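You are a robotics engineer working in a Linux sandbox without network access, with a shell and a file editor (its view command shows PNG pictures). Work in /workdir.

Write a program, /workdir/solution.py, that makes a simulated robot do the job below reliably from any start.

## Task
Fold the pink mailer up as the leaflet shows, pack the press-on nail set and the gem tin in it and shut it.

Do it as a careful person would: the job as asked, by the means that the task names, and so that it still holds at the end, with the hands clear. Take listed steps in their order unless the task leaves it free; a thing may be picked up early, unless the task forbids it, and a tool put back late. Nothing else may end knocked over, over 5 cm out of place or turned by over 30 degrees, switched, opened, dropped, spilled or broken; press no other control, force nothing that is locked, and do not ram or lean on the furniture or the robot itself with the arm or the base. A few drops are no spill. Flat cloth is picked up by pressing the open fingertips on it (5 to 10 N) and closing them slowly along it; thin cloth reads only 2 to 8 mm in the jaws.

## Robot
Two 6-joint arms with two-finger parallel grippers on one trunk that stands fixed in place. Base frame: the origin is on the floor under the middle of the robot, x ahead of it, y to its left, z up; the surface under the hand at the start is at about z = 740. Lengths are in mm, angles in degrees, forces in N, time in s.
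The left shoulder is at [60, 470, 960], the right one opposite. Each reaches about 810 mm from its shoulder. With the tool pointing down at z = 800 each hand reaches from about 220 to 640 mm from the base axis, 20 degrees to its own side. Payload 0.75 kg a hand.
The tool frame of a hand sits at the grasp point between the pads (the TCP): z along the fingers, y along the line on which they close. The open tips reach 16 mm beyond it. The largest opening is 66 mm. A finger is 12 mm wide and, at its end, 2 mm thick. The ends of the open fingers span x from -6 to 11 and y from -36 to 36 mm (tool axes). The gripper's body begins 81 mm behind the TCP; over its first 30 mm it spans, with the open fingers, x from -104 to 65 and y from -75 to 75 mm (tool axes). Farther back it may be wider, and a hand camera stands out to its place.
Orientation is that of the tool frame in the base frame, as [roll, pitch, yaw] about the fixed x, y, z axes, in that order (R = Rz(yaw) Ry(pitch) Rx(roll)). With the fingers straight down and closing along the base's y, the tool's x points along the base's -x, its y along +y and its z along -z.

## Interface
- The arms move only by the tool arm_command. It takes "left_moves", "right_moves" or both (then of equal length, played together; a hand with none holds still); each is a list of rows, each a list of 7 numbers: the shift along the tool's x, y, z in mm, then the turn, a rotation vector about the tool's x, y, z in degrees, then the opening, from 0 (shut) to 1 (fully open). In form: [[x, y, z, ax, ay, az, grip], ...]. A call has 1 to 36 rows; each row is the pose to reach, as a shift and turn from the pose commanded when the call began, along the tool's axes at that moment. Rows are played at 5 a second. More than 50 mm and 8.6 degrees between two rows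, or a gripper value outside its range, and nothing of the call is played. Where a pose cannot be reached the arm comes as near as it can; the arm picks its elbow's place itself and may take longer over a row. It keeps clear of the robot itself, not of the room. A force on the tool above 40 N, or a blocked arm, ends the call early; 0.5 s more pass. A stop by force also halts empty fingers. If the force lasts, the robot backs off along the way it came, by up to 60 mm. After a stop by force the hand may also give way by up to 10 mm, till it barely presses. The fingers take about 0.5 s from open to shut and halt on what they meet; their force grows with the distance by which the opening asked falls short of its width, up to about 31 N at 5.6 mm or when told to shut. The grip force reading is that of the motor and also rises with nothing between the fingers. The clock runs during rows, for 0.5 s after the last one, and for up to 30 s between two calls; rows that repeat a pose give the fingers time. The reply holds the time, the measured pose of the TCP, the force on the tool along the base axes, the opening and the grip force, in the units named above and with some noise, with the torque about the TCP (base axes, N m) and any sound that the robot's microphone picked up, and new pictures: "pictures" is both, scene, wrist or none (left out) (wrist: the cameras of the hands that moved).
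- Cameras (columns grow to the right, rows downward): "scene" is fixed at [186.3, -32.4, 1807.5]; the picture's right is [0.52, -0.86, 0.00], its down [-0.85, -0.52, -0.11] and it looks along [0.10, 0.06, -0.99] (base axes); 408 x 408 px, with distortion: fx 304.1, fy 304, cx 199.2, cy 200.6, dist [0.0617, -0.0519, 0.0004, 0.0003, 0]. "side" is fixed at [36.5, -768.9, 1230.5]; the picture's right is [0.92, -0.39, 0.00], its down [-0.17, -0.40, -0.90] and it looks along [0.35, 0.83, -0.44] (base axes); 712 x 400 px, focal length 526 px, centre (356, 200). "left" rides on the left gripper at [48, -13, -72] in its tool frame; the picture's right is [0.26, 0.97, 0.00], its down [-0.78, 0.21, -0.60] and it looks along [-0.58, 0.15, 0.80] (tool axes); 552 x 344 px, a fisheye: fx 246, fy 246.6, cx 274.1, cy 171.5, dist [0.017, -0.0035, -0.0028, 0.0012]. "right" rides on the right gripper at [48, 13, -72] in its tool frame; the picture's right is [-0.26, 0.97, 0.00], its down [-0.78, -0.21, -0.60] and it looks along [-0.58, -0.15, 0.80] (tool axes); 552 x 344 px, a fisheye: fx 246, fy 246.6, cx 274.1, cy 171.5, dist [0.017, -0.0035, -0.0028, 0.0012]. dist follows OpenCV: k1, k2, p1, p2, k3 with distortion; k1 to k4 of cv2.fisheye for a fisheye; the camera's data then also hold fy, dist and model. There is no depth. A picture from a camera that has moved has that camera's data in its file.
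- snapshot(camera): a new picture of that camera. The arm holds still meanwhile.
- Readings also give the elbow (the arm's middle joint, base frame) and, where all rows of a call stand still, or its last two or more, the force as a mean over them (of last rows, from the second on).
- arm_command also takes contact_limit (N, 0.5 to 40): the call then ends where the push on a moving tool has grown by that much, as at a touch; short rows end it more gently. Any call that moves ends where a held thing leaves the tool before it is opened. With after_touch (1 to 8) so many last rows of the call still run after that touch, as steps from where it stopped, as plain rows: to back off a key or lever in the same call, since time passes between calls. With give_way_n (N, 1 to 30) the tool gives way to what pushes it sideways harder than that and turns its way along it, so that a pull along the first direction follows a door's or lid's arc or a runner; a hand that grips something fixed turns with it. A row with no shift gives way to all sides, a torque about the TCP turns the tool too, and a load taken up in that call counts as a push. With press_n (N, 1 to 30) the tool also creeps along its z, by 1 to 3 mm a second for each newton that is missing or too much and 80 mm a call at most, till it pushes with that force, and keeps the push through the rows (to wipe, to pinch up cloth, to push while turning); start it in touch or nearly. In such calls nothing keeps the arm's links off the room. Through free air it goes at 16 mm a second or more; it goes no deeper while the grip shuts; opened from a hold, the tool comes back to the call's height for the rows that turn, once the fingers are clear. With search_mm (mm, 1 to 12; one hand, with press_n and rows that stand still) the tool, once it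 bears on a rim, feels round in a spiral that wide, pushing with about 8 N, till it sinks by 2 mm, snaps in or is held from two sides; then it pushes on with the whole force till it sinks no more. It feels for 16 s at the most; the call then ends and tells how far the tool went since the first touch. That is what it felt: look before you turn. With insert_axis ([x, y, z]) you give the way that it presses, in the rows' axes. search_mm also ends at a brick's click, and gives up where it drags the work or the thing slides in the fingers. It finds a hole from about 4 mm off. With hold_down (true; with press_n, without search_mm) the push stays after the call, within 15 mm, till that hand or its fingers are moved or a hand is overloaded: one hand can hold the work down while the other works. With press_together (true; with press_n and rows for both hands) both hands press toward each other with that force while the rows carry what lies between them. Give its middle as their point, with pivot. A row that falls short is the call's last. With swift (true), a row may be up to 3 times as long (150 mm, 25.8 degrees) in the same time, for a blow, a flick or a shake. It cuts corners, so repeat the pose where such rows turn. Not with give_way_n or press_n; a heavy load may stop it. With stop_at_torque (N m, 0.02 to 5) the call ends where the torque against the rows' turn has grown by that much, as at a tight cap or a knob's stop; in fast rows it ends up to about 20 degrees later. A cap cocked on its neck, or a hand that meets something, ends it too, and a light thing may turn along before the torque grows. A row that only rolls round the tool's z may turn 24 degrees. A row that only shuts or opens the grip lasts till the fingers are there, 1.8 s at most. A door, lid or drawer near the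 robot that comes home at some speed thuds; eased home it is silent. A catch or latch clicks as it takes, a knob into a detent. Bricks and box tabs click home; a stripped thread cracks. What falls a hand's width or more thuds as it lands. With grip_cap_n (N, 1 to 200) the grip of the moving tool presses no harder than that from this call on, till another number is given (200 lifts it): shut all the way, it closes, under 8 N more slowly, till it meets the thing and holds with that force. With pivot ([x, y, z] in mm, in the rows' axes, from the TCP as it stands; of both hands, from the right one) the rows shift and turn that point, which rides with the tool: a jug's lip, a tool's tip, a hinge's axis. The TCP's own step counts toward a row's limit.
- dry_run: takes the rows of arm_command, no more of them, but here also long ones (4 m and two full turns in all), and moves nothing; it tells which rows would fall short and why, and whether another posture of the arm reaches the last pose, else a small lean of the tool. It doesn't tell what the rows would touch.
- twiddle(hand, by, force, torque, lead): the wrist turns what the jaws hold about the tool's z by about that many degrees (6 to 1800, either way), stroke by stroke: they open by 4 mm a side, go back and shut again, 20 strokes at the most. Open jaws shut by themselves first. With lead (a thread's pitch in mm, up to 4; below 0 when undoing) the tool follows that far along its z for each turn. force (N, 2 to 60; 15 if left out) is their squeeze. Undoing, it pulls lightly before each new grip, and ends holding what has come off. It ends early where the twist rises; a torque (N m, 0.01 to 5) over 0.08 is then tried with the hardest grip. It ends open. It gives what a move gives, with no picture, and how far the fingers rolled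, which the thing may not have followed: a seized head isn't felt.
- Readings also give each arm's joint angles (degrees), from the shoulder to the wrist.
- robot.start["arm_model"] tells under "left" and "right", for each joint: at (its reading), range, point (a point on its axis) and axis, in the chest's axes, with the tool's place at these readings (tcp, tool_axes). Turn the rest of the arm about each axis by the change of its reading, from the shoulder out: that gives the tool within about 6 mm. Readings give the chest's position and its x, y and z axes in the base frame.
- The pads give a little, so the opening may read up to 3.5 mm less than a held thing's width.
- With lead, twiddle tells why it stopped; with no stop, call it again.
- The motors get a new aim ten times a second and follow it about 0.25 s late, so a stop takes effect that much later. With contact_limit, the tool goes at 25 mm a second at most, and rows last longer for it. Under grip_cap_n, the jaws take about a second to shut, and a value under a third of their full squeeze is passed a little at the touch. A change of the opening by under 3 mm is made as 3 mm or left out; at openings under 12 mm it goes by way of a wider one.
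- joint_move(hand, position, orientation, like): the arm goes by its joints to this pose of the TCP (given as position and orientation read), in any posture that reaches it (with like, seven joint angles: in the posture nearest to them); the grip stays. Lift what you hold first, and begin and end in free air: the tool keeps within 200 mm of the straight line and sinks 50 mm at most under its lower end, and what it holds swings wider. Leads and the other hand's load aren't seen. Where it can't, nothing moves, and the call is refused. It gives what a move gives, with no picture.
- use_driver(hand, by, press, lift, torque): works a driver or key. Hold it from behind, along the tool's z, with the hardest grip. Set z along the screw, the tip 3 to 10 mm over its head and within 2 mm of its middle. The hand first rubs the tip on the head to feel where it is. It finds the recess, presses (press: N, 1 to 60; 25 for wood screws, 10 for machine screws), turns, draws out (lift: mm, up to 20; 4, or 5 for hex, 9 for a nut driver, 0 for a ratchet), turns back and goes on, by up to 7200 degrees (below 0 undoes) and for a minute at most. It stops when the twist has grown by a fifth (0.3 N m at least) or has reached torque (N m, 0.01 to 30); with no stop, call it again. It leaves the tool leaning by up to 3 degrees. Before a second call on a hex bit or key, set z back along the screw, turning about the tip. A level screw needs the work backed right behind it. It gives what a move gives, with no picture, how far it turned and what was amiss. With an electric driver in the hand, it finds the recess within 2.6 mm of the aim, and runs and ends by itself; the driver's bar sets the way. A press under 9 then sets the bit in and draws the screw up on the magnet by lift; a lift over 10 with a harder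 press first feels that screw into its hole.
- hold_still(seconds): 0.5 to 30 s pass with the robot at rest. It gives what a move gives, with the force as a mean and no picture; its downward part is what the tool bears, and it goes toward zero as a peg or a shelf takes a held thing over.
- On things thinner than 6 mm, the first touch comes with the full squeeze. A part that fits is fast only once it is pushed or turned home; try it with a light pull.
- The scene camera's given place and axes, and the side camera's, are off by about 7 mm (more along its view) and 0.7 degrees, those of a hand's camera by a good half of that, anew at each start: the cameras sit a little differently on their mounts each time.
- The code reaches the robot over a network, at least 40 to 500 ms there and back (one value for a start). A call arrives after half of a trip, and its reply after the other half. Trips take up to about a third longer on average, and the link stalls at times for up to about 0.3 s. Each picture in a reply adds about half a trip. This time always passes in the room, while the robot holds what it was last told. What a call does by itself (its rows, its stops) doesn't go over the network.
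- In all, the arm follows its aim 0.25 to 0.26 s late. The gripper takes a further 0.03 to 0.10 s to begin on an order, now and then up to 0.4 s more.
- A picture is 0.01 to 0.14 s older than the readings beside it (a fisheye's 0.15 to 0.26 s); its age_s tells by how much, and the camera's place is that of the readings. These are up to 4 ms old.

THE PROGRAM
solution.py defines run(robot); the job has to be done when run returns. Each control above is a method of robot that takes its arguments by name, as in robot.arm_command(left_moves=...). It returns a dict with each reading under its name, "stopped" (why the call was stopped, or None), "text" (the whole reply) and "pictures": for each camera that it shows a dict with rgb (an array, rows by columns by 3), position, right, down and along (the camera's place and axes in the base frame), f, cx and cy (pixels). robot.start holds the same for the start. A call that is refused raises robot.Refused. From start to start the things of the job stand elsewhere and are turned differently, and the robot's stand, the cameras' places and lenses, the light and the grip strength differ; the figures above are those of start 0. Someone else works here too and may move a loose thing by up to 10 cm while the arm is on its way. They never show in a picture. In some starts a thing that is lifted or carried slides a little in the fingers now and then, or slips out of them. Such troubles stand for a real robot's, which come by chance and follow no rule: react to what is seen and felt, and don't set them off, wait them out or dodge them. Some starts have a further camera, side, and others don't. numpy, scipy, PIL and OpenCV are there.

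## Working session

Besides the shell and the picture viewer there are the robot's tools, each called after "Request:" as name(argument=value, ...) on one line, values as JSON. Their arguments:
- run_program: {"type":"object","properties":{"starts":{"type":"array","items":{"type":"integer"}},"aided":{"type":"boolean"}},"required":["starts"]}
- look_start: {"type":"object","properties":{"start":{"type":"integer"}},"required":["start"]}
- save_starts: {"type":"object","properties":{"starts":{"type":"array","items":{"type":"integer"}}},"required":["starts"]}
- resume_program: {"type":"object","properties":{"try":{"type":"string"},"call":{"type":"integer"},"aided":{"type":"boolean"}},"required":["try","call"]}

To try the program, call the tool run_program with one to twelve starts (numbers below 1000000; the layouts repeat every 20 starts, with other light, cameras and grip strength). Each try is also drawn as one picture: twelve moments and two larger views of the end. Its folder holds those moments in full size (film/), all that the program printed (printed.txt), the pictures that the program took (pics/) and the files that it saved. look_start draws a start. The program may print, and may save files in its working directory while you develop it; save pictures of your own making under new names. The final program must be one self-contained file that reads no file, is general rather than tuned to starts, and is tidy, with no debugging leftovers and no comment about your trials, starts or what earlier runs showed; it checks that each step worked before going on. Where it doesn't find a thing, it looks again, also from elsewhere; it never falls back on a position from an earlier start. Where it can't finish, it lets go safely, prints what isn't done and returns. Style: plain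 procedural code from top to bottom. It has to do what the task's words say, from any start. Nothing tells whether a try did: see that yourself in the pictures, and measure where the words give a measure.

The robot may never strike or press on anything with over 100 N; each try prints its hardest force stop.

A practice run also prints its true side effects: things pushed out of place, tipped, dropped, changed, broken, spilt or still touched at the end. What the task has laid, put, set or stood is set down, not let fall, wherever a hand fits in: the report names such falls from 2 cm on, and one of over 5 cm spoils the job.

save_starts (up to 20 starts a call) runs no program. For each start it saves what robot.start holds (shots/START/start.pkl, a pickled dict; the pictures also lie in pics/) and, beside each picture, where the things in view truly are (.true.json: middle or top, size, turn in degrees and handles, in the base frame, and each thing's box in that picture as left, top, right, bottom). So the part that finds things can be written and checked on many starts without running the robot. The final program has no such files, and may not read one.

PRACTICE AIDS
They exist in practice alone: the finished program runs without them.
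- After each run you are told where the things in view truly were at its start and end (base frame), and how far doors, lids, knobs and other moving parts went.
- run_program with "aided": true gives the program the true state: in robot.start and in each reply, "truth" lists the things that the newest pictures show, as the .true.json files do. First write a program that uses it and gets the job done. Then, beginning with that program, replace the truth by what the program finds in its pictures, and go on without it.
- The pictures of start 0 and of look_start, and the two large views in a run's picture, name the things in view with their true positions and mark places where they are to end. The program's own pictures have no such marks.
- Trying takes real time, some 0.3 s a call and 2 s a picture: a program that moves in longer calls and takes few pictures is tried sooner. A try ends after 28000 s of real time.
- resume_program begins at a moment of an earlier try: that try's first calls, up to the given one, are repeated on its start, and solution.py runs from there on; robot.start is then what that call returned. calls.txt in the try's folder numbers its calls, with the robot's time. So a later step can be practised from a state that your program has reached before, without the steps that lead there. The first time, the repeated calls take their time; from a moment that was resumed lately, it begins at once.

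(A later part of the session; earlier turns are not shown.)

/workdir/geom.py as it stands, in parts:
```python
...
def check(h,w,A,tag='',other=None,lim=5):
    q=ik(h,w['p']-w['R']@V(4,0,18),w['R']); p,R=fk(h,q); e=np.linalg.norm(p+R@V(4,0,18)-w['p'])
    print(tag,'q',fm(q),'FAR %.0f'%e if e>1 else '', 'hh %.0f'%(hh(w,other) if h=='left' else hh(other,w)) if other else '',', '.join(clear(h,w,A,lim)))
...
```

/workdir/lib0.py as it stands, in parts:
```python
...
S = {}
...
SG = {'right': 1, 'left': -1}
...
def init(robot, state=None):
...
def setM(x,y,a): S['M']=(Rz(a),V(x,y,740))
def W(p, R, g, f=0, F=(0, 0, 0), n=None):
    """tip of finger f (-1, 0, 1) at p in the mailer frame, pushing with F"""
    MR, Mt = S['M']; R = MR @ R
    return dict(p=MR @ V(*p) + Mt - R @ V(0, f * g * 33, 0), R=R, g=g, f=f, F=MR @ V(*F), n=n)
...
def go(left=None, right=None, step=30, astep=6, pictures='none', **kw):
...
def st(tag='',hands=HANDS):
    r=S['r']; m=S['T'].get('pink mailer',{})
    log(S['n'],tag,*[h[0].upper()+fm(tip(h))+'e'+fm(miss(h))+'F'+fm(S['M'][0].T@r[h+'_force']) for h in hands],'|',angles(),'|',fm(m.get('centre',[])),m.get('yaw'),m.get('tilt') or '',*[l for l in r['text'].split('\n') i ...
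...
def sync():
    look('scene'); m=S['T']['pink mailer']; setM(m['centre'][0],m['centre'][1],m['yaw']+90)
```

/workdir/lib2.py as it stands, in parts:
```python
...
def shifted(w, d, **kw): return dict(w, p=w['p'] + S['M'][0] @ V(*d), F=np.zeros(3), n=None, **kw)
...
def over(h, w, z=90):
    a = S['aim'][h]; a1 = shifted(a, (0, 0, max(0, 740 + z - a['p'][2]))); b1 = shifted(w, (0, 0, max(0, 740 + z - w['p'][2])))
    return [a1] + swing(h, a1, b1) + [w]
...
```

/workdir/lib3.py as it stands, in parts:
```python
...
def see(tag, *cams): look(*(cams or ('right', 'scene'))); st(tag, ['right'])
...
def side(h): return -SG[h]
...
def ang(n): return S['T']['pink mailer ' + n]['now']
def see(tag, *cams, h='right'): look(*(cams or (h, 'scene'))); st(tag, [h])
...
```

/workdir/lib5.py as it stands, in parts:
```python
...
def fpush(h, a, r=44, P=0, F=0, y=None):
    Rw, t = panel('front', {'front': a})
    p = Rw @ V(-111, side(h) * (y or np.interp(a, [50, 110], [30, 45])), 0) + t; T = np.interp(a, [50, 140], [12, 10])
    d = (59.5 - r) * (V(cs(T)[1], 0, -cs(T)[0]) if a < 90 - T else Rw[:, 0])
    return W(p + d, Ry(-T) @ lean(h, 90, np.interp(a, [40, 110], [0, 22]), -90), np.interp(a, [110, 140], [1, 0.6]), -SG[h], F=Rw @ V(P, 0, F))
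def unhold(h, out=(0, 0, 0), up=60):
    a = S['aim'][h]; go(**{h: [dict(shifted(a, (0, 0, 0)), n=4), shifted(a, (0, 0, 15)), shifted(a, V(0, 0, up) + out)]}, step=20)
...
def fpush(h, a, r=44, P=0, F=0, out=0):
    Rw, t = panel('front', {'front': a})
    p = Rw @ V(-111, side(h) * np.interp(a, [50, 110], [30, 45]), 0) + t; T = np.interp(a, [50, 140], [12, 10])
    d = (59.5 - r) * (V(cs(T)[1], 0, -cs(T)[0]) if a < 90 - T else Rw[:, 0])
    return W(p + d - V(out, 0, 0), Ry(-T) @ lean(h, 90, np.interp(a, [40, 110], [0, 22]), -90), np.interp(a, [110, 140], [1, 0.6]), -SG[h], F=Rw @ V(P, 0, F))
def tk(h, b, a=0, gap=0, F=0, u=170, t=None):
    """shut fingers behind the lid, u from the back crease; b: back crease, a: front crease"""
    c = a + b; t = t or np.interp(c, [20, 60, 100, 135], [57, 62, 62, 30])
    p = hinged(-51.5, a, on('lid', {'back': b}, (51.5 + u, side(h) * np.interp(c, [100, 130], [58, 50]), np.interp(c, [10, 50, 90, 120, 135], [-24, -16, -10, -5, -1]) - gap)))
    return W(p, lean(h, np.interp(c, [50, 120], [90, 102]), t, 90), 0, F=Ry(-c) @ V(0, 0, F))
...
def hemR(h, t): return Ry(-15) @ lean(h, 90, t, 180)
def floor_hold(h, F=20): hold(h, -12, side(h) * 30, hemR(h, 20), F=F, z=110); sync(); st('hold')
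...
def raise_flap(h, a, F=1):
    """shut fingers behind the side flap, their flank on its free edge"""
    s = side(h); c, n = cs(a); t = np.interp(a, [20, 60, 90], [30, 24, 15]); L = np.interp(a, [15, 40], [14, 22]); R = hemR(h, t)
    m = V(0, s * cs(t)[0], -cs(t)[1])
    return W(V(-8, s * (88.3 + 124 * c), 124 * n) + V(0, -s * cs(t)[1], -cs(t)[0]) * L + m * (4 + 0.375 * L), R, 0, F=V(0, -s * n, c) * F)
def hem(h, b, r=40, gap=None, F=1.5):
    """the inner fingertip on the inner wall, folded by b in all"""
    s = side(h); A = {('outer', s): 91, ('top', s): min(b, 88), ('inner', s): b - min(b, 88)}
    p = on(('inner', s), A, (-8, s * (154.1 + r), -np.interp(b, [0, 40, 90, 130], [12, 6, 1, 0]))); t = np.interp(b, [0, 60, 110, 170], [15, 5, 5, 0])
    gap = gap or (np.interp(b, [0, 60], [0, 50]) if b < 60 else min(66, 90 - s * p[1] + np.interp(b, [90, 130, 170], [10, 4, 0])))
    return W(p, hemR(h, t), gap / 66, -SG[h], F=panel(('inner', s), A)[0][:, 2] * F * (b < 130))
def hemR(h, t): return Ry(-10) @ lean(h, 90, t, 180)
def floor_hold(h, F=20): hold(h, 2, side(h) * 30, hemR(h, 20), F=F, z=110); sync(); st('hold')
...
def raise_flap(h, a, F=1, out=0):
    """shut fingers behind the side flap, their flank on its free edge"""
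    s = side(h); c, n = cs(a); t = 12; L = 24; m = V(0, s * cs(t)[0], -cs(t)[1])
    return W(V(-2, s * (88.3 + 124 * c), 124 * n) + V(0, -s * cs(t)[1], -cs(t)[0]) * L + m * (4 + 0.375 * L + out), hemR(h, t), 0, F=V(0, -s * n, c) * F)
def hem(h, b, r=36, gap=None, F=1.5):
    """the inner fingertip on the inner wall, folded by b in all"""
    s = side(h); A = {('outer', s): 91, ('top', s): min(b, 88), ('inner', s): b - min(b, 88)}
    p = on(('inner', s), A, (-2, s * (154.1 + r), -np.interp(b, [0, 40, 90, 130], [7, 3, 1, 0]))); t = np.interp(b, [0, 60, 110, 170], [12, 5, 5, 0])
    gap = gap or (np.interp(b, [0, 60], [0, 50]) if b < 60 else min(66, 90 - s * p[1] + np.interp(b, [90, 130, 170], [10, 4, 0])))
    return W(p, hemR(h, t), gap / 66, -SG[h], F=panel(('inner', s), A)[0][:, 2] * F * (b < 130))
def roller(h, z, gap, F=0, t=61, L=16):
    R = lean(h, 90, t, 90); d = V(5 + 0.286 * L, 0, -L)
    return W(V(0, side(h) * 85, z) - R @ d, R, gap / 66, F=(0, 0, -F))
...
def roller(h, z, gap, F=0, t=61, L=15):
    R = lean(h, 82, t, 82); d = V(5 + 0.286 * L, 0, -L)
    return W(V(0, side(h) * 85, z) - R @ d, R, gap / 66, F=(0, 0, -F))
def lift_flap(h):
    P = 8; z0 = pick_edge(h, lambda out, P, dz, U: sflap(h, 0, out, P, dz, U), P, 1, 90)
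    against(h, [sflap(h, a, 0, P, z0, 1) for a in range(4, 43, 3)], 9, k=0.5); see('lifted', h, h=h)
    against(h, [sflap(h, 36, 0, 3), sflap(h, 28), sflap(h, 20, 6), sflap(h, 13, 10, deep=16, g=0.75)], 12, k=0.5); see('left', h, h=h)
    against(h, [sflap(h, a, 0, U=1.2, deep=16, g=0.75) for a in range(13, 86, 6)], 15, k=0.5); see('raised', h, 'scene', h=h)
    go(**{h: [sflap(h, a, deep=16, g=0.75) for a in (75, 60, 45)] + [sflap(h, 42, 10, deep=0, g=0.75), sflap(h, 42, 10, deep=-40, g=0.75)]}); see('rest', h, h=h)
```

```bash
cd /workdir && cat runs/039*/log.txt | grep -v WARN | cut -c1-200; cat vw.py; cat tools.py; cat geom.py
```

```text
197 hold L(-20 144 71)e(-2 -1 1)F(5 -2 -4) R(2 -35 5)e(3 -6 1)F(-5 -6 25) | fw=74 bw=69 l=-2 lfe=91 lbe=86 rfe=89 rbe=89 | (389 -3 741) -96.0 
down [-25.2 217.8   0.1]
edge [-25.3 210.7   0.1]
up [-25.7 210.5   5.1]
204 lifted L(-29 176 78)e(-5 -7 -1)F(2 2 -4) | fw=74 bw=69 l=-2 low=30 lwt=16 liw=13 lfe=91 lbe=86 rfe=89 rbe=89 | (389 -3 741) -96.0 
206 left L(-26 215 16)e(-2 -1 1)F(1 -1 3) | fw=74 bw=69 l=-2 low=9 lwt=3 lfe=91 lbe=86 rfe=89 rbe=89 | (389 -3 741) -96.0 
209 raised L(-12 97 109)e(-0 0 1)F(-6 8 2) | fw=74 bw=69 l=-2 low=79 lwt=10 liw=7 lfe=91 lbe=86 rfe=89 rbe=89 | (389 -2 741) -96.0 
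211 rest L(-25 194 131)e(-1 -0 0)F(1 -1 -5) | fw=74 bw=69 l=-2 low=79 lwt=4 lfe=91 lbe=86 rfe=89 rbe=89 | (389 -2 741) -96.0 
213 free L(-24 193 132)e(-1 -0 2)F(1 -2 -5) R(3 -35 130)e(4 -5 -4)F(1 1 -6) | fw=74 bw=69 l=-2 low=39 lwt=4 lfe=91 lbe=86 rfe=89 rbe=89 | (389 -2 741) -96.0 
217 over R(6 -70 63)e(4 -3 2)F(-5 -3 5) | fw=74 bw=69 l=-2 low=39 lwt=4 lfe=91 lbe=86 rfe=89 rbe=89 | (389 -2 741) -96.0 
221 rolled R(3 -66 55)e(1 1 4)F(-6 -4 21) | fw=80 bw=88 l=-2 low=39 lwt=4 lfe=91 lbe=86 rfe=89 rbe=100 | (389 -2 741) -96.0 
226 a90 L(-3 96 100)e(-1 0 2)F(-7 8 1) | fw=80 bw=88 l=-2 low=82 lwt=9 liw=6 lfe=91 lbe=88 rfe=90 rbe=102 | (390 -3 741) -96.0 
229 b60 L(-2 52 87)e(-0 0 3)F(-6 8 2) | fw=80 bw=88 l=-2 low=90 lwt=45 liw=14 lfe=91 lbe=90 rfe=91 rbe=102 | (390 -3 741) -96.0 
232 b130 L(-1 50 42)e(1 -2 4)F(-6 8 5) | fw=81 bw=88 l=-2 low=90 lwt=68 liw=60 lfe=90 lbe=90 rfe=91 rbe=103 | (390 -3 741) -96.0 
235 b170 L(-1 72 29)e(1 -2 4)F(-4 6 4) | fw=81 bw=88 l=-2 low=89 lwt=67 liw=101 lfe=89 lbe=89 rfe=92 rbe=104 | (391 -4 741) -96.0 
239 pinch 8.4 15.4 L(-1 79 28)e(1 2 4)F(-7 9 6) | fw=81 bw=88 l=-2 low=90 lwt=67 liw=113 lfe=90 lbe=90 rfe=92 rbe=104 | (391 -4 741) -96.0 
import sys; from tools import *
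def crop(p,c,half,size):
    uv=project(p,np.array(c,float)); d=np.linalg.norm(np.array(c)-p['position']); h=half*p['f']/d
    Mx=np.array([[2*h/size,0,uv[0]-h],[0,2*h/size,uv[1]-h*0.75]])
    return cv2.warpAffine(p['rgb'],Mx,(size,int(size*0.75)),flags=cv2.INTER_CUBIC|cv2.WARP_INVERSE_MAP)
if __name__=='__main__':
    n=int(sys.argv[1]); cams=sys.argv[2].split(','); lo,hi=map(int,sys.argv[3].split('-')); cols=int(sys.argv[4]) if len(sys.argv)>4 else 3
    L=rlog(n); ims=[]
    for i,c,p in pics(n,cams):
        k=L[i][1]['n']
        if lo<=k<=hi:
            t=L[i][1]['M'][1]
            im=crop(p,t+[0,0,50],170 if c=='side' else 230,400) if c in('side','scene') else cv2.resize(p['rgb'],(400,249),interpolation=cv2.INTER_AREA)
            ims.append(lab(im,'%d %s'%(k,c)))
    sheet(ims,cols,'v/a.png')
import pickle, json, numpy as np, cv2
from PIL import Image
def load(s): return pickle.load(open(f'/workdir/shots/{s}/start.pkl','rb'))
def truth(s):
    import glob
    T={}
    for f in glob.glob(f'/workdir/shots/{s}/pics/*.true.json'):
        for t in json.load(open(f))['things']: T[t['name']]=t
    return T
def project(p, X):
    X=np.asarray(X,float); R=np.array([p['right'],p['down'],p['along']]); q=(X-np.array(p['position']))@R.T
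    fx=p['f']; fy=p.get('fy',fx); m=p.get('model')
    if m=='fisheye':
        r=np.hypot(q[...,0],q[...,1]); th=np.arctan2(r,q[...,2]); k=p['dist']; t2=th*th
        s=th*(1+t2*(k[0]+t2*(k[1]+t2*(k[2]+t2*k[3]))))/np.maximum(r,1e-9)
        x,y=q[...,0]*s,q[...,1]*s
    else:
        x,y=q[...,0]/q[...,2],q[...,1]/q[...,2]
        if m=='radial':
            k1,k2,p1,p2,k3=p['dist']; r2=x*x+y*y; g=1+r2*(k1+r2*(k2+r2*k3))
            x,y=x*g+2*p1*x*y+p2*(r2+2*x*x), y*g+p1*(r2+2*y*y)+2*p2*x*y
    return np.stack([fx*x+p['cx'],fy*y+p['cy']],-1)
def rays(p,uv):
    uv=np.asarray(uv,float); fx=p['f']; fy=p.get('fy',fx); m=p.get('model')
    x=(uv[...,0]-p['cx'])/fx; y=(uv[...,1]-p['cy'])/fy
    if m=='fisheye':
        d=np.hypot(x,y); th=d.copy(); k=p['dist']
        for _ in range(8): t2=th*th; th=d/(1+t2*(k[0]+t2*(k[1]+t2*(k[2]+t2*k[3]))))
        s=np.sin(th)/np.maximum(d,1e-9); v=np.stack([x*s,y*s,np.cos(th)],-1)
    else:
        if m=='radial':
            k1,k2,p1,p2,k3=p['dist']; x0,y0=x,y
            for _ in range(8):
                r2=x*x+y*y; g=1+r2*(k1+r2*(k2+r2*k3))
                x,y=(x0-2*p1*x*y-p2*(r2+2*x*x))/g,(y0-p1*(r2+2*y*y)-2*p2*x*y)/g
        v=np.stack([x,y,np.ones_like(x)],-1); v/=np.linalg.norm(v,axis=-1,keepdims=True)
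    return v@np.array([p['right'],p['down'],p['along']])
def onplane(p,uv,z=740):
    d=rays(p,uv); o=np.array(p['position']); return o+d*((z-o[2])/d[...,2])[...,None]
def rect(p,xr,yr,z=742,res=1.0,M=None):
    xs=np.arange(xr[1],xr[0],-res); ys=np.arange(yr[1],yr[0],-res)
    X=np.stack(list(np.meshgrid(xs,ys,indexing='ij'))+[np.full((len(xs),len(ys)),z,float)],-1)
    if M is not None: X=X@M[0].T+M[1]
    uv=project(p,X).astype(np.float32)
    return cv2.remap(p['rgb'],uv[...,0],uv[...,1],cv2.INTER_CUBIC)
def mframe(T):
    m=T['pink mailer']; a=np.radians(m['yaw']+90)
    if 'pink mailer left inner wall' in T and 'pink mailer right inner wall' in T:
        v=np.array(T['pink mailer left inner wall']['handles'][0])-np.array(T['pink mailer right inner wall']['handles'][0]); a=np.arctan2(v[1],v[0])-np.pi/2
    return np.array([[np.cos(a),-np.sin(a),0],[np.sin(a),np.cos(a),0],[0,0,1]]), np.array([m['centre'][0],m['centre'][1],0.])
def sheet(ims,cols,fn,scale=1):
    ims=[cv2.resize(i,None,fx=scale,fy=scale,interpolation=cv2.INTER_CUBIC if scale>1 else cv2.INTER_AREA) if scale!=1 else i for i in ims]
    h=max(i.shape[0] for i in ims); w=max(i.shape[1] for i in ims); rows=(len(ims)+cols-1)//cols
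    o=np.zeros((rows*h,cols*w,3),np.uint8)
    for k,i in enumerate(ims): o[k//cols*h:k//cols*h+i.shape[0],k%cols*w:k%cols*w+i.shape[1]]=i[...,:3]
    Image.fromarray(o).save(fn)
import glob
def rundir(n): return glob.glob('/workdir/runs/%03d_*'%n)[0]
def rlog(n): return pickle.load(open(rundir(n)+'/log.pkl','rb'))
def pics(n,cams=None):
    return [(i,c,p) for i,(tag,cmd,r) in enumerate(rlog(n)) for c,p in r.get('pictures',{}).items() if cams is None or c in cams]
def lab(im,t):
    im=np.ascontiguousarray(im).copy(); cv2.putText(im,str(t),(4,16),0,0.55,(0,0,0),3); cv2.putText(im,str(t),(4,16),0,0.55,(255,255,0),1); return im
exec(open('/workdir/lib0.py').read()); exec(open('/workdir/mail.py').read())
import cv2
def boxpts(x,y,z,d=6):
    g=[np.linspace(a,b,max(2,int((b-a)/d)+1)) for a,b in (x,y,z)]
    P=np.stack(np.meshgrid(*g,indexing='ij'),-1).reshape(-1,3)
    return P[(np.isin(P[:,0],x))|(np.isin(P[:,1],y))|(np.isin(P[:,2],z))]
def fingerpts():
    o=[]
    for z in np.r_[np.arange(18,-10,-3),np.arange(-12,-72,-5)]:
        x0=np.interp(-z,[-18,45,72],[-1,-32,-30]); x1=np.interp(-z,[-18,45,72],[9,27,22]); t=np.interp(-z,[-18,30,50,72],[4,22,27,30])
        o.append(boxpts((x0,x1),(0,t),(z,z+1e-3),5))
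    P=np.vstack(o); 
    k=[]
    for z in np.unique(P[:,2].round(1)):
        Q=P[P[:,2].round(1)==z]; k.append(Q[(Q[:,0]==Q[:,0].min())|(Q[:,0]==Q[:,0].max())|(Q[:,1]==0)|(Q[:,1]==Q[:,1].max())])
    return np.unique(np.vstack(k).round(1),axis=0)
FP=fingerpts()
BODY={'rail':boxpts((-30,20),(-77,77),(-96,-70)),'d405':boxpts((-104,-30),(-21,21),(-125,-86)),'motor':boxpts((-30,30),(-25,25),(-200,-96),10)}
def handpts(h,p,R,g):
    """p: point between the tips"""
    tcp=p-R@V(4,0,18); o=dict(BODY); o['eye']=boxpts((20,62),tuple(SG[h]*13+np.array([-14,14.])),(-87,-66))
    for f in (1,-1):
        P=FP*[1,f,1]+[0,f*g*33,0]; o['tip%+d'%f]=P[P[:,2]>8]; o['fin%+d'%f]=P[P[:,2]<=8]
    return {k:v@R.T+tcp for k,v in o.items()}
def polyd(P,poly):
    a=np.array(poly,float); b=np.roll(a,-1,0); e=b-a; w=P[:,None]-a[None]
    t=np.clip((w*e).sum(-1)/(e*e).sum(-1),0,1); d=np.linalg.norm(w-t[...,None]*e,axis=-1).min(1)
    c=((a[:,1]>P[:,None,1])!=(b[:,1]>P[:,None,1]))&(P[:,None,0]<a[:,0]+(P[:,None,1]-a[:,1])*e[:,0]/np.where(e[:,1]==0,1e-9,e[:,1]))
    return np.where(c.sum(1)%2==1,0,d)
def pname(n): return n if isinstance(n,str) else n[0]+'RL'[n[1]>0]
def clear(h,w,A,lim=6):
    MR,Mt=S['M']; H=handpts(h,w['p'],w['R'],w['g']); out=[]
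    for k,P in H.items():
        z=P[:,2].min()-740
        if z<lim and k[:3]!='tip' and k[:3]!='fin' or z<-1.5: out.append('%s/table %.0f'%(k,z))
        d=np.hypot(np.maximum(P[:,0]-184,0),np.maximum(P[:,2]-833,0)).min()
        if d<15: out.append('%s/stand %.0f'%(k,d))
        Q=(P-Mt)@MR
        for n in PANELS:
            R,t=panel(n,A); L=(Q-t)@R-[0,0,1.5]; m=abs(L[:,2])<lim+2
            if m.any():
                d=np.hypot(polyd(L[m,:2],PANELS[n][3]),np.maximum(abs(L[m,2])-1.5,0)).min()
                if d<lim: out.append('%s/%s %.0f'%(k,pname(n),d))
    return out
def hh(wl,wr):
    from scipy.spatial import cKDTree
    a=np.vstack(list(handpts('left',wl['p'],wl['R'],wl['g']).values())); b=np.vstack(list(handpts('right',wr['p'],wr['R'],wr['g']).values()))
    return cKDTree(a).query(b)[0].min()
def check(h,w,A,tag='',other=None,lim=5):
    q=ik(h,w['p']-w['R']@V(4,0,18),w['R']); p,R=fk(h,q); e=np.linalg.norm(p+R@V(4,0,18)-w['p'])
    print(tag,'q',fm(q),'FAR %.0f'%e if e>1 else '', 'hh %.0f'%(hh(w,other) if h=='left' else hh(other,w)) if other else '',', '.join(clear(h,w,A,lim)))
def draw(items,A,size=330,span=520):
    """three views"""
    MR,Mt=S['M']; ims=[]
    for ax,c in (((1,0),(0,20)),((1,2),(0,120)),((0,2),(20,120))):
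        im=np.full((size,size,3),255,np.uint8); k=size/span
        def px(P): return np.c_[size/2+(P[:,ax[0]]-c[0])*k*(-1 if ax[0]==1 else 1),size/2-(P[:,ax[1]]-c[1])*k].round().astype(np.int32)
        for h,w in items:
            for n,P in handpts(h,w['p'],w['R'],w['g']).items(): cv2.polylines(im,[cv2.convexHull(px((P-Mt)@MR))],True,(0,0,200) if h=='left' else (0,120,0),1)
        for n in PANELS:
            R,t=panel(n,A); P=np.c_[np.array(PANELS[n][3]),np.full(len(PANELS[n][3]),1.5)]@R.T+t; cv2.polylines(im,[px(P)],True,(230,60,140),1)
        ims.append(im)
    return np.hstack(ims)
def dist_to(h,w,A,n):
    MR,Mt=S['M']; H=handpts(h,w['p'],w['R'],w['g']); P=np.vstack([v for k,v in H.items() if k[:3] in('tip','fin')])
    R,t=panel(n,A); L=((P-Mt)@MR-t)@R-[0,0,1.5]; d=np.hypot(polyd(L[:,:2],PANELS[n][3]),np.maximum(abs(L[:,2])-1.5,0)); i=d.argmin(); return d[i],L[i]
def touch(h,fn,A,n,lo=-20,hi=45):
    """largest gap at which the fingers touch panel n"""
    for g in np.arange(hi,lo,-1.):
        d,L=dist_to(h,fn(g),A,n)
        if d<1.2: return g,L
    return None,None
def panel_d(Q,A,n):
    R,t=panel(n,A); L=(Q-t)@R-[0,0,1.5]; poly=np.array(PANELS[n][3]); lo,hi=poly.min(0)-25,poly.max(0)+25
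    m=(abs(L[:,2])<25)&(L[:,:2]>lo).all(1)&(L[:,:2]<hi).all(1)
    return np.hypot(polyd(L[m,:2],poly),np.maximum(abs(L[m,2])-1.5,0)).min() if m.any() else 25.
def score(h,w,A,skip,names=None):
    """least clearance (mm) and joint margin"""
    MR,Mt=S['M']; H=handpts(h,w['p'],w['R'],w['g']); body=np.vstack([v for k,v in H.items() if k[:3] not in('tip','fin')]); fin=np.vstack([v for k,v in H.items() if k[:3] in('tip','fin')])
    q=ik(h,w['p']-w['R']@V(4,0,18),w['R']); jm=min(q[4]-5,175-abs(q[5]),175-abs(q[3]),(72-q[1])*2,(q[2]-25),110-q[4])
    if jm<8: return -1,jm,'joint',q
    P=np.vstack([body,fin]); d={'table':body[:,2].min()-740,'stand':np.hypot(np.maximum(P[:,0]-184,0),np.maximum(P[:,2]-833,0)).min()-12}
    B=(body-Mt)@MR; Al=(P-Mt)@MR
    for n in names or PANELS: d[n]=panel_d(B if n in skip else Al,A,n)
    k=min(d,key=d.get); return d[k],jm,k,q
```

```bash
cd /workdir && python vw.py 39 side,scene,left,right 216-239 4 && ls runs/039*/ runs/039*/film | head -40
```

```text
runs/039_start18/:
calls.txt
film
film.png
log.pkl
log.txt
pics
printed.txt
solution.py

runs/039_start18/film:
00_305s.png
01_322s.png
02_366s.png
03_382s.png
04_398s.png
05_430s.png
06_437s.png
07_451s.png
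08_460s.png
09_464s.png
10_471s.png
11_472s.png
```

View /workdir/v/a.png

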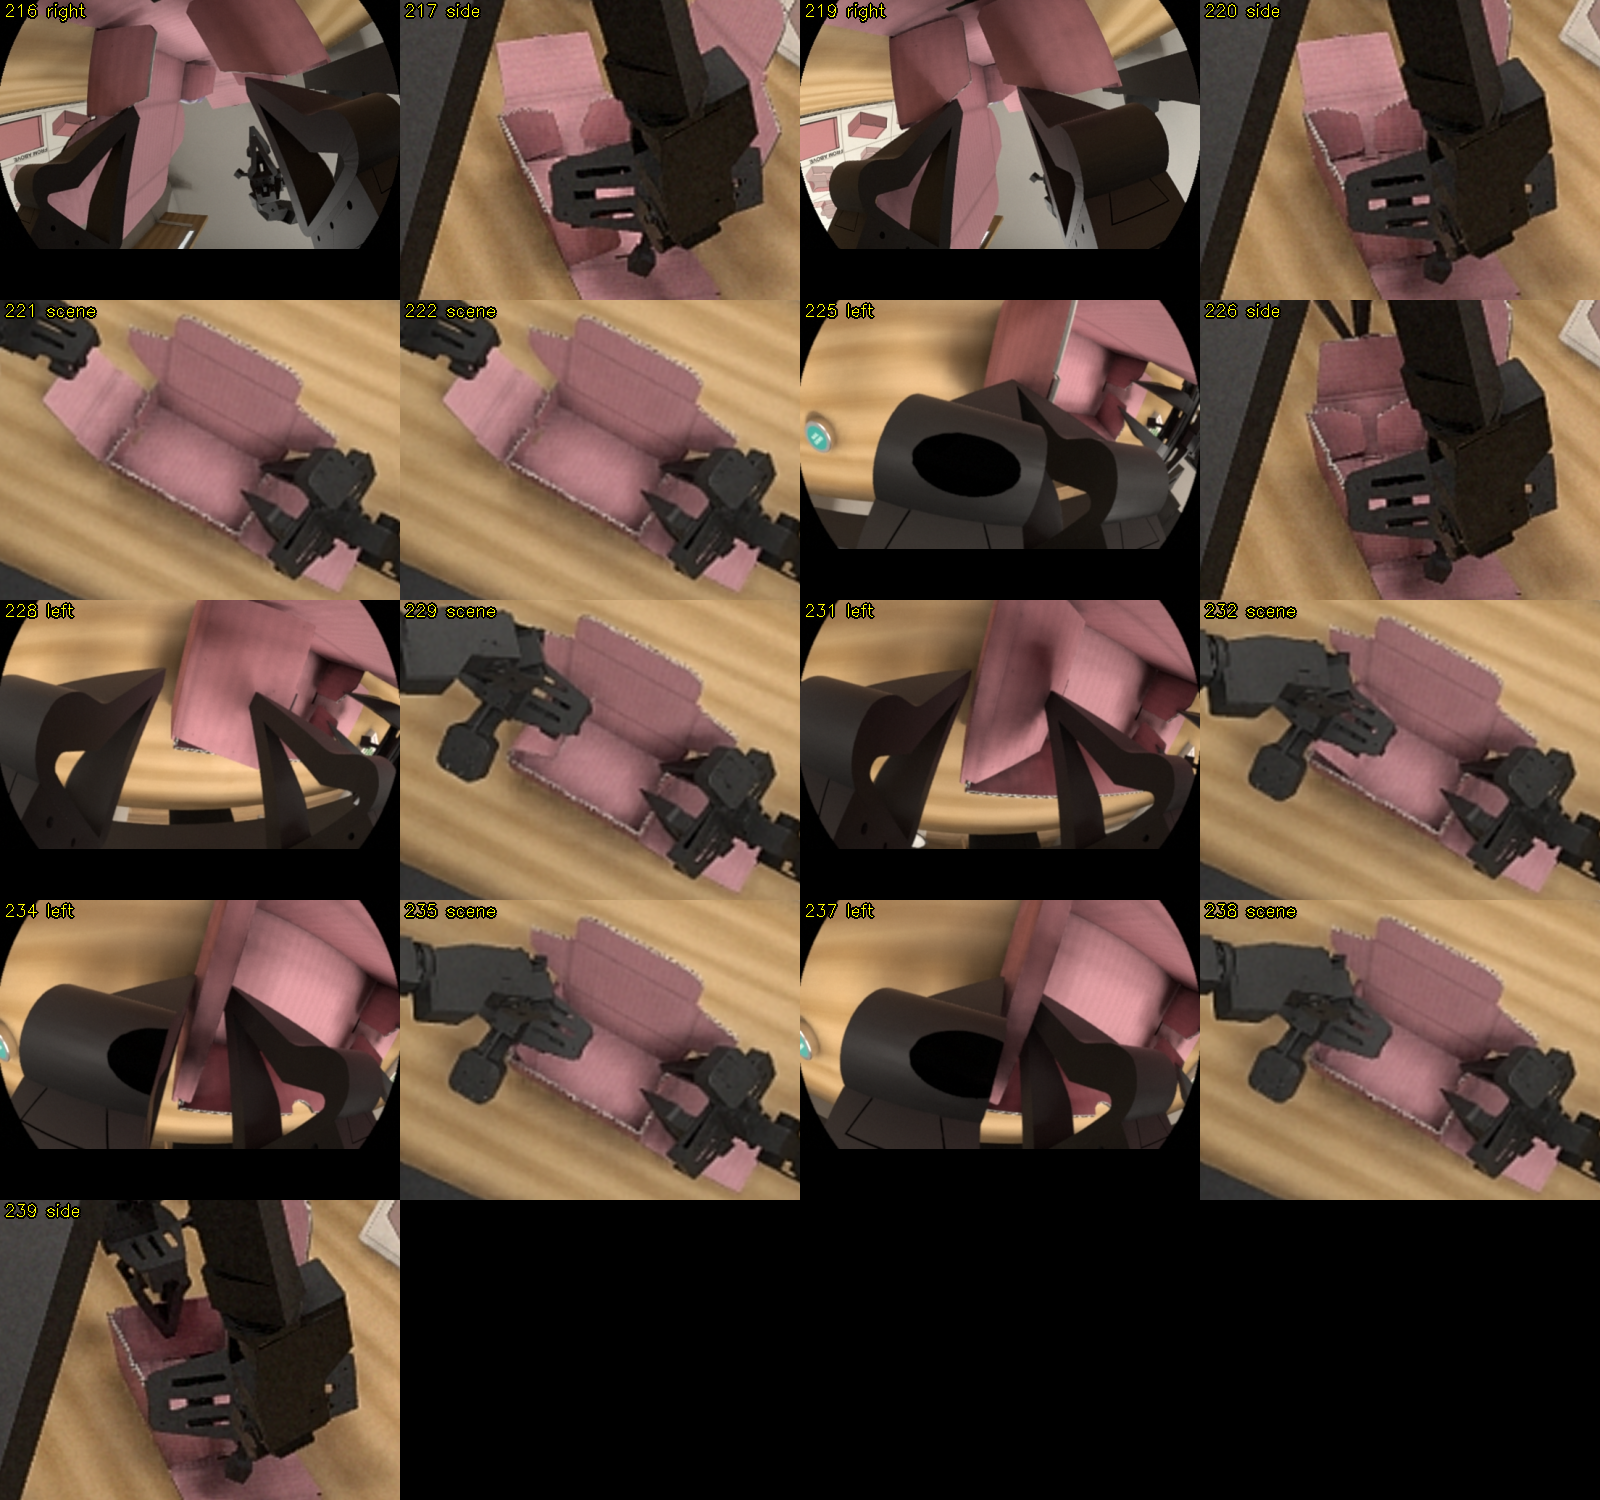

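View /workdir/start0/pics/000_side.png

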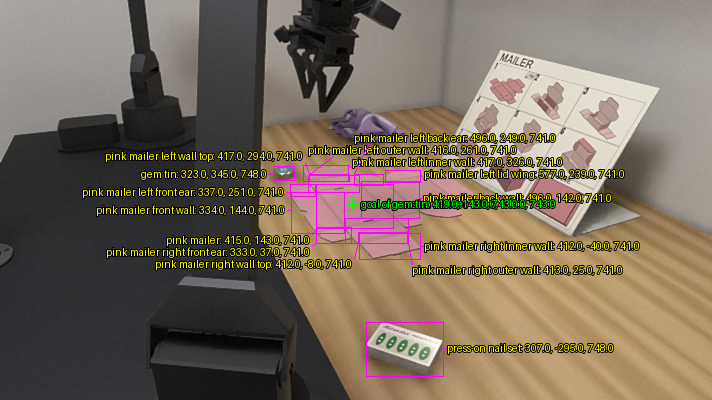

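```bash
cd /workdir && cat > e34.py <<'E'
def main(robot):
    init(robot,(38,192)); h='left'; o='right'
    b=ang('back wall')-6; w=tk(h,b,gap=4)
    go(left=over(h,shifted(w,(10,60,0)),170),step=40,astep=8); go(left=[w],step=15)
    go(left=[tk(h,a,F=0.5) for a in np.linspace(b,104,8)],step=20); see('b104',h,'scene',h=h)
    go(left=[tk(h,a) for a in (96,88,80)]+[shifted(tk(h,80),(0,100,0))],step=25); see('back',h=h)
    go(left=over(h,fpush(h,66,46,out=10),120),step=40,astep=8)
    go(left=[fpush(h,a,46,0,1) for a in range(66,98,5)],step=8); see('f96',h,'scene',h=h)
    go(left=[fpush(h,85,46),fpush(h,80,46,out=10),shifted(fpush(h,80,46,out=10),(0,0,70))],step=15); see('front',h=h)
    unhold(o,(0,0,80)); floor_hold(o); lift_flap(h)
    go(left=over(h,raise_flap(h,45,0,10),130)); go(left=[raise_flap(h,a) for a in range(45,92,9)]); see('a90',h,'side',h=h)
    for part in ((10,20,30,40,50,60),(75,90,100,110,120,130),(140,150,160,170)):
        go(left=[hem(h,b) for b in part],step=10); see('b%d'%part[-1],h,'scene',h=h)
    go(left=[dict(hem(h,179,gap=9),n=5),dict(hem(h,179,gap=6),n=4)]); st('p'); see('pinch %.1f %.1f'%(S['r']['left_opening'],S['r']['left_finger_force']),h,'scene','side',h=h)
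E
cat > p3.py <<'E'
from geom import *
for f in '2345': exec(open('lib%s.py'%f).read())
setM(389,-3,-6)
A={'front':90,'back':90,('fear',1):90,('fear',-1):90,('bear',1):90,('bear',-1):90}
wr=W((0,-28,3),hemR('right',17),0)
for b in (0,30,60,90,130,170,179):
    B=dict(A); B.update({('outer',1):90,('top',1):min(b,88),('inner',1):b-min(b,88)})
    check('left',hem('left',b),B,'b%d'%b,wr)
check('right',wr,A)
E
python p3.py; ./mk e34.py
```

```text
b0 q (48 26 94 4 45 -142)  hh 69 tip+1/innerL 0, fin+1/innerL 0
b30 q (50 29 89 -1 49 -136)  hh 43 tip+1/innerL 0, fin+1/innerL 2
b60 q (52 33 85 -5 51 -132)  hh 20 tip+1/innerL 0
b90 q (52 36 86 -5 48 -132)  hh 7 tip+1/innerL 0
b130 q (52 39 85 -7 47 -130)  hh 2 tip+1/innerL 0, tip-1/outerL 4, fin-1/outerL 5
b170 q (53 40 84 -10 49 -127)  hh 2 tip+1/innerL 0, fin+1/innerL 2, tip-1/fearL 3, tip-1/bearL 3, tip-1/outerL 0, fin-1/fearL 3, fin-1/bearL 3, fin-1/outerL 0, fin-1/topL 2
b179 q (53 40 85 -10 48 -127)  hh 2 tip+1/fearL 5, tip+1/bearL 5, tip+1/innerL 0, fin+1/fearL 5, fin+1/bearL 5, fin+1/topL 2, fin+1/innerL 1, tip-1/fearL 3, tip-1/bearL 3, tip-1/outerL 0, fin-1/fearL 3, fin-1/bearL 3, fin-1/outerL 0, fin-1/topL 2
 q (54 42 89 1 30 -122)   tip+1/floor 0, fin+1/front 4, tip-1/floor 0, fin-1/front 3
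```

```bash
cd /workdir && python - <<'E'
s=open('e34.py').read()
s=s.replace("lift_flap(h)\n","""lift_flap(h)
    unhold(o,(0,0,0),130); sync(); st('free')
    go(right=over(o,roller(o,75,64),120),step=40,astep=8); go(right=[roller(o,58,64),dict(roller(o,56,60,7),n=4)],step=10); see('on',o,'side','scene'); sync()
""")
open('e34.py','w').write(s)
E
./mk e34.py
```

```text
(no output)
```

Request:
resume_program(try="038_start18", call=192, aided=true)

```text
start 18: the program ran to its end; ended at 507 s after 61 calls; force stops 0; side effects: order box left side is still touched; order box left inner is still touched; order box right back ear is still touched; picture: runs/040_start18/film.png
truly, at the start (base frame, mm): pink mailer middle [347.0, 48.0, 741.0], turned -82.0 degrees; press-on nail set middle [299.0, -318.0, 748.0], turned -120.0 degrees; pink mailer inside top [351.0, 49.0, 743.0], turned -82.0 degrees; gem tin middle [313.0, 308.0, 748.0], turned -62.0 degrees; pink mailer right inner wall middle [373.0, -133.0, 741.0], turned to -0.0 degrees (shut 90.0, open 0.0); pink mailer right wall top middle [369.0, -101.0, 741.0], turned to -0.0 degrees (shut 90.0, open 0.0); pink mailer right outer wall middle [364.0, -69.0, 741.0], turned to -0.0 degrees (shut 90.0, open 0.0); pink mailer right front ear middle [284.0, -70.0, 741.0], turned to -0.0 degrees (shut 90.0, open 0.0); pink mailer right back ear middle [441.0, -47.0, 741.0], turned to 0.0 degrees (shut 90.0, open 0.0); pink mailer left wall top middle [325.0, 197.0, 741.0], turned to -0.0 degrees (shut 90.0, open 0.0); pink mailer left inner wall middle [321.0, 229.0, 741.0], turned to -0.0 degrees (shut 90.0, open 0.0); pink mailer left outer wall middle [330.0, 165.0, 741.0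], turned to -0.0 degrees (shut 90.0, open 0.0); pink mailer left back ear middle [410.0, 166.0, 741.0], turned to 0.0 degrees (shut 90.0, open 0.0); pink mailer right lid wing middle [520.0, -26.0, 741.0], turned to 0.0 degrees (shut 90.0, open 0.0); pink mailer left front ear middle [253.0, 143.0, 741.0], turned to -0.0 degrees (shut 90.0, open 0.0); pink mailer left lid wing middle [492.0, 169.0, 741.0], turned to 0.0 degrees (shut 90.0, open 0.0)
truly, at the end (base frame, mm): pink mailer middle [390.0, -1.0, 741.0], turned -94.0 degrees; press-on nail set middle [299.0, -318.0, 748.0], turned -120.0 degrees; pink mailer inside top [394.0, -1.0, 743.0], turned -94.0 degrees; gem tin middle [313.0, 308.0, 748.0], turned -62.0 degrees; pink mailer left wall top middle [395.0, 85.0, 800.0], turned to 97.4 degrees (shut 90.0, open 0.0); pink mailer left inner wall middle [394.0, 71.0, 773.0], turned to 63.5 degrees (shut 90.0, open 0.0); pink mailer left outer wall middle [395.0, 88.0, 771.0], turned to 89.0 degrees (shut 90.0, open 0.0); pink mailer left back ear middle [425.0, 82.0, 771.0], turned to 89.3 degrees (shut 90.0, open 0.0); pink mailer right back ear middle [416.0, -84.0, 771.0], turned to 100.8 degrees (shut 90.0, open 0.0); pink mailer right front ear middle [356.0, -85.0, 769.0], turned to 88.7 degrees (shut 90.0, open 0.0); pink mailer right lid wing middle [440.0, -103.0, 850.0], turned to -0.1 degrees (shut 90.0, open 0.0); pink mailer right outer wall middle [382.0, -119.0, 742.0], turned to 0.8 degrees (shut 90.0, open 0.0); pink mailer left lid wing middle [452.0, 94.0, 850.0], turned to 1.1 degrees (shut 90.0, open 0.0); pink mailer front wall middle [339.0, 2.0, 771.0], turned to 91.2 degrees (shut 90.0, open 0.0); pink mailer back wall middle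 [443.0, -4.0, 771.0], turned to 86.7 degrees (shut 90.0, open 0.0); pink mailer right wall top middle [380.0, -152.0, 742.0], turned to 0.6 degrees (shut 90.0, open 0.0)
truly, parts that move: pink mailer right inner wall turns from 90 (shut) to 0 (open) degrees: -0 at the start, -0 to 0.1 on the way, 0.1 at the end; pink mailer right wall top turns from 90 (shut) to 0 (open) degrees: -0 at the start, -0 to 0.7 on the way, 0.6 at the end; pink mailer right outer wall turns from 90 (shut) to 0 (open) degrees: -0 at the start, -0.1 to 0.8 on the way, 0.8 at the end; pink mailer right front ear turns from 90 (shut) to 0 (open) degrees: -0 at the start, -0 to 88.8 on the way, 88.7 at the end; pink mailer right back ear turns from 90 (shut) to 0 (open) degrees: 0 at the start, 0 to 100.8 on the way, 100.8 at the end; pink mailer left wall top turns from 90 (shut) to 0 (open) degrees: -0 at the start, -0 to 97.7 on the way, 97.4 at the end; pink mailer left inner wall turns from 90 (shut) to 0 (open) degrees: -0 at the start, -0 to 63.5 on the way, 63.5 at the end; pink mailer left outer wall turns from 90 (shut) to 0 (open) degrees: -0 at the start, -0.1 to 90.4 on the way, 89 at the end
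```

```bash
cd /workdir && cat runs/040*/log.txt | grep -v WARN | cut -c1-190
```

```text
198 b104 L(21 60 166)e(2 3 -3)F(13 -5 -5) | fw=74 bw=69 l=13 lfe=91 lbe=86 rfe=89 rbe=89 | (387 -3 742) -95.0 
201 back L(90 158 163)e(-4 0 -4)F(12 -2 -4) | fw=74 bw=91 l=2 lfe=91 lbe=86 rfe=89 rbe=89 | (387 -3 742) -95.0 
206 f96 L(-52 41 45)e(-4 -0 -2)F(4 -9 -3) | fw=93 bw=91 l=2 lfe=91 lbe=86 rfe=89 rbe=89 | (387 -3 742) -96.0 
209 front L(-72 39 114)e(-1 1 -3)F(0 -1 -6) | fw=93 bw=91 l=2 lfe=91 lbe=86 rfe=89 rbe=89 | (388 -3 742) -96.0 
214 hold L(-72 35 118)e(0 1 1)F(3 -2 -4) R(2 -39 5)e(4 -5 1)F(-2 -3 26) | fw=93 bw=90 l=2 lfe=91 lbe=86 rfe=89 rbe=89 | (390 1 741) -95.0 
down [-26.  218.3   0.1]
edge [-25.1 210.8  -0.2]
up [-25.3 210.7   4.3]
221 lifted L(-29 176 78)e(-6 -7 -1)F(2 2 -5) | fw=93 bw=90 l=2 low=29 lwt=17 liw=12 lfe=91 lbe=86 rfe=89 rbe=89 | (390 2 741) -95.0 
223 left L(-26 214 16)e(-2 -2 1)F(0 -2 4) | fw=93 bw=90 l=2 low=8 lwt=4 lfe=91 lbe=86 rfe=89 rbe=89 | (390 2 741) -95.0 
226 raised L(-13 97 109)e(-1 0 1)F(-6 8 1) | fw=93 bw=90 l=2 low=78 lwt=12 liw=7 lfe=91 lbe=86 rfe=89 rbe=89 | (390 2 741) -95.0 
228 rest L(-25 194 131)e(-2 0 0)F(-0 -1 -5) | fw=93 bw=90 l=2 low=78 lwt=6 lfe=91 lbe=86 rfe=89 rbe=89 | (390 2 741) -95.0 
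230 free L(-24 193 132)e(-1 0 1)F(0 -2 -4) R(1 -42 130)e(3 -8 -4)F(1 -1 -4) | fw=93 bw=90 l=2 low=38 lwt=6 lfe=91 lbe=86 rfe=89 rbe=89 | (390 2 741) -95.0 
235 on R(8 -70 60)e(6 -2 3)F(-5 -4 11) | fw=93 bw=86 l=2 low=38 lwt=6 lfe=91 lbe=86 rfe=89 rbe=95 | (390 2 742) -95.0 
240 a90 L(-4 96 99)e(-2 -0 1)F(-6 8 2) | fw=93 bw=86 l=2 low=81 lwt=11 liw=6 lfe=91 lbe=88 rfe=89 rbe=97 | (391 1 742) -95.0 
243 b60 L(-3 50 87)e(-1 -1 2)F(-6 7 3) | fw=93 bw=86 l=2 low=90 lwt=47 liw=14 lfe=91 lbe=90 rfe=89 rbe=98 | (389 0 741) -94.0 
246 b130 L(-2 50 42)e(0 -2 4)F(-6 7 5) | fw=91 bw=86 l=2 low=88 lwt=91 liw=36 lfe=91 lbe=89 rfe=89 rbe=99 | (389 0 742) -94.0 
249 b170 L(0 69 35)e(2 -4 10)F(-6 6 9) | fw=91 bw=87 l=2 low=89 lwt=98 liw=63 lfe=90 lbe=89 rfe=89 rbe=101 | (390 -1 741) -94.0 
250 p L(1 69 35)e(3 -4 10)F(-5 6 12) R(10 -69 59)e(7 -2 3)F(-2 -1 11) | fw=91 bw=87 l=2 low=89 lwt=97 liw=63 lfe=89 lbe=89 rfe=89 rbe=101 | (390 -1 741) -94.0 
253 pinch 18.0 17.4 L(1 69 35)e(3 -4 10)F(-5 6 12) | fw=91 bw=87 l=2 low=89 lwt=97 liw=64 lfe=89 lbe=89 rfe=89 rbe=101 | (390 -1 741) -94.0 
```

```bash
cd /workdir && cat >> lib5.py <<'E'
def clamp(h, y, z, gap):
    """the inner fingertip at y, z"""
    return W((2, side(h) * y, z), hemR(h, 0), gap / 66, -SG[h])
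E
cat > e35.py <<'E'
def main(robot):
    init(robot,(40,246)); h='left'; o='right'
    go(left=[clamp(h,50,25,42),clamp(h,52,10,39)],step=8); see('low',h,h=h)
    for gap in (30,22,16,11,7):
        go(left=[dict(clamp(h,90-gap,10,gap),n=3)]); st('g%d %.1f %.1f'%(gap,S['r']['left_opening'],S['r']['left_finger_force']),[h]); see('',h,h=h)
    go(left=[dict(clamp(h,78,10,14),n=4)]); st('open'); see('',h,h=h)
    go(left=[dict(clamp(h,70,10,30),n=4)]); st('open'); see('',h,'scene','side',h=h)
E
cat > p3.py <<'E'
from geom import *
for f in '2345': exec(open('lib%s.py'%f).read())
setM(389,-3,-6)
A={'front':90,'back':90,('fear',1):90,('fear',-1):90,('bear',1):90,('bear',-1):90}
wr=roller('right',56,60)
B=dict(A); B.update({('outer',1):90,('top',1):90,('inner',1):90})
for y,z,g in ((50,10,40),(80,10,9)): check('left',clamp('left',y,z,g),B,'',wr,10)
E
python p3.py; ./mk e35.py
```

```text
 q (53 44 81 -10 49 -127)  hh 62 eye/lid 5, eye/wingL 5, tip+1/floor 6, fin+1/front 8, tip-1/floor 7, tip-1/fearL 3, tip-1/bearL 3, tip-1/outerL 0, tip-1/innerL 7, fin-1/front 10, fin-1/fearL 3, fin-1/bearL 3, fin-1/outerL 0, fin-1/topL 2, fin-1/innerL 7
 q (52 42 84 -10 47 -127)  hh 75 eye/lid 8, eye/wingL 5, tip+1/floor 6, tip+1/fearL 4, tip+1/bearL 4, tip+1/outerL 7, tip+1/innerL 0, fin+1/front 8, fin+1/fearL 4, fin+1/bearL 4, fin+1/outerL 7, fin+1/topL 1, fin+1/innerL 0, tip-1/floor 6, tip-1/fearL 2, tip-1/bearL 2, tip-1/outerL 0, tip-1/innerL 6, fin-1/front 9, fin-1/fearL 2, fin-1/bearL 2, fin-1/outerL 0, fin-1/topL 1, fin-1/innerL 6
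```

Request:
resume_program(try="040_start18", call=246, aided=true)

```text
start 18: the program ran to its end; ended at 522 s after 20 calls; force stops 0; side effects: order box right dust is still touched; order box right back ear is still touched; picture: runs/041_start18/film.png
truly, at the start (base frame, mm): pink mailer middle [347.0, 48.0, 741.0], turned -82.0 degrees; press-on nail set middle [299.0, -318.0, 748.0], turned -120.0 degrees; pink mailer inside top [351.0, 49.0, 743.0], turned -82.0 degrees; gem tin middle [313.0, 308.0, 748.0], turned -62.0 degrees; pink mailer right inner wall middle [373.0, -133.0, 741.0], turned to -0.0 degrees (shut 90.0, open 0.0); pink mailer right wall top middle [369.0, -101.0, 741.0], turned to -0.0 degrees (shut 90.0, open 0.0); pink mailer right outer wall middle [364.0, -69.0, 741.0], turned to -0.0 degrees (shut 90.0, open 0.0); pink mailer right front ear middle [284.0, -70.0, 741.0], turned to -0.0 degrees (shut 90.0, open 0.0); pink mailer right back ear middle [441.0, -47.0, 741.0], turned to 0.0 degrees (shut 90.0, open 0.0); pink mailer left wall top middle [325.0, 197.0, 741.0], turned to -0.0 degrees (shut 90.0, open 0.0); pink mailer left inner wall middle [321.0, 229.0, 741.0], turned to -0.0 degrees (shut 90.0, open 0.0); pink mailer left outer wall middle [330.0, 165.0, 741.0], turned to -0.0 degrees (shut 90.0, open 0.0); pink mailer left back ear middle [410.0, 166.0, 741.0], turned to 0.0 degrees (shut 90.0, open 0.0); pink mailer right lid wing middle [520.0, -26.0, 741.0], turned to 0.0 degrees (shut 90.0, open 0.0); pink mailer left front ear middle [253.0, 143.0, 741.0], turned to -0.0 degrees (shut 90.0, open 0.0); pink mailer left lid wing middle [492.0, 169.0, 741.0], turned to 0.0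 degrees (shut 90.0, open 0.0)
truly, at the end (base frame, mm): pink mailer middle [390.0, 3.0, 742.0], turned -94.0 degrees; press-on nail set middle [299.0, -318.0, 748.0], turned -120.0 degrees; pink mailer inside top [394.0, 3.0, 743.0], turned -94.0 degrees; gem tin middle [313.0, 308.0, 748.0], turned -62.0 degrees; pink mailer left outer wall middle [396.0, 91.0, 771.0], turned to 89.7 degrees (shut 90.0, open 0.0); pink mailer left inner wall middle [396.0, 84.0, 773.0], turned to 101.7 degrees (shut 90.0, open 0.0); pink mailer left back ear middle [426.0, 86.0, 770.0], turned to 89.5 degrees (shut 90.0, open 0.0); pink mailer left wall top middle [396.0, 88.0, 801.0], turned to 77.5 degrees (shut 90.0, open 0.0); pink mailer right back ear middle [414.0, -82.0, 770.0], turned to 93.8 degrees (shut 90.0, open 0.0); pink mailer right front ear middle [355.0, -80.0, 769.0], turned to 88.7 degrees (shut 90.0, open 0.0); pink mailer right lid wing middle [438.0, -99.0, 851.0], turned to -1.3 degrees (shut 90.0, open 0.0); pink mailer right outer wall middle [381.0, -115.0, 742.0], turned to 0.9 degrees (shut 90.0, open 0.0); pink mailer front wall middle [339.0, 7.0, 771.0], turned to 91.3 degrees (shut 90.0, open 0.0); pink mailer right wall top middle [379.0, -147.0, 743.0], turned to 0.6 degrees (shut 90.0, open 0.0); pink mailer back wall middle [442.0, -1.0, 771.0], turned to 87.8 degrees (shut 90.0, open 0.0); pink mailer lid middle [445.0, -1.0, 850.0], turned to 0.7 degrees (shut 90.0, open 0.0)
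truly, parts that move: pink mailer right inner wall turns from 90 (shut) to 0 (open) degrees: -0 at the start, -0 to 0.1 on the way, 0.1 at the end; pink mailer right wall top turns from 90 (shut) to 0 (open) degrees: -0 at the start, -0 to 0.7 on the way, 0.6 at the end; pink mailer right outer wall turns from 90 (shut) to 0 (open) degrees: -0 at the start, -0.1 to 1 on the way, 0.9 at the end; pink mailer right front ear turns from 90 (shut) to 0 (open) degrees: -0 at the start, -0 to 88.8 on the way, 88.7 at the end; pink mailer right back ear turns from 90 (shut) to 0 (open) degrees: 0 at the start, 0 to 100.6 on the way, 93.8 at the end; pink mailer left wall top turns from 90 (shut) to 0 (open) degrees: -0 at the start, -0 to 97.9 on the way, 77.5 at the end; pink mailer left inner wall turns from 90 (shut) to 0 (open) degrees: -0 at the start, -0 to 108.7 on the way, 101.7 at the end; pink mailer left outer wall turns from 90 (shut) to 0 (open) degrees: -0 at the start, -0.1 to 90.4 on the way, 89.7 at the end
```

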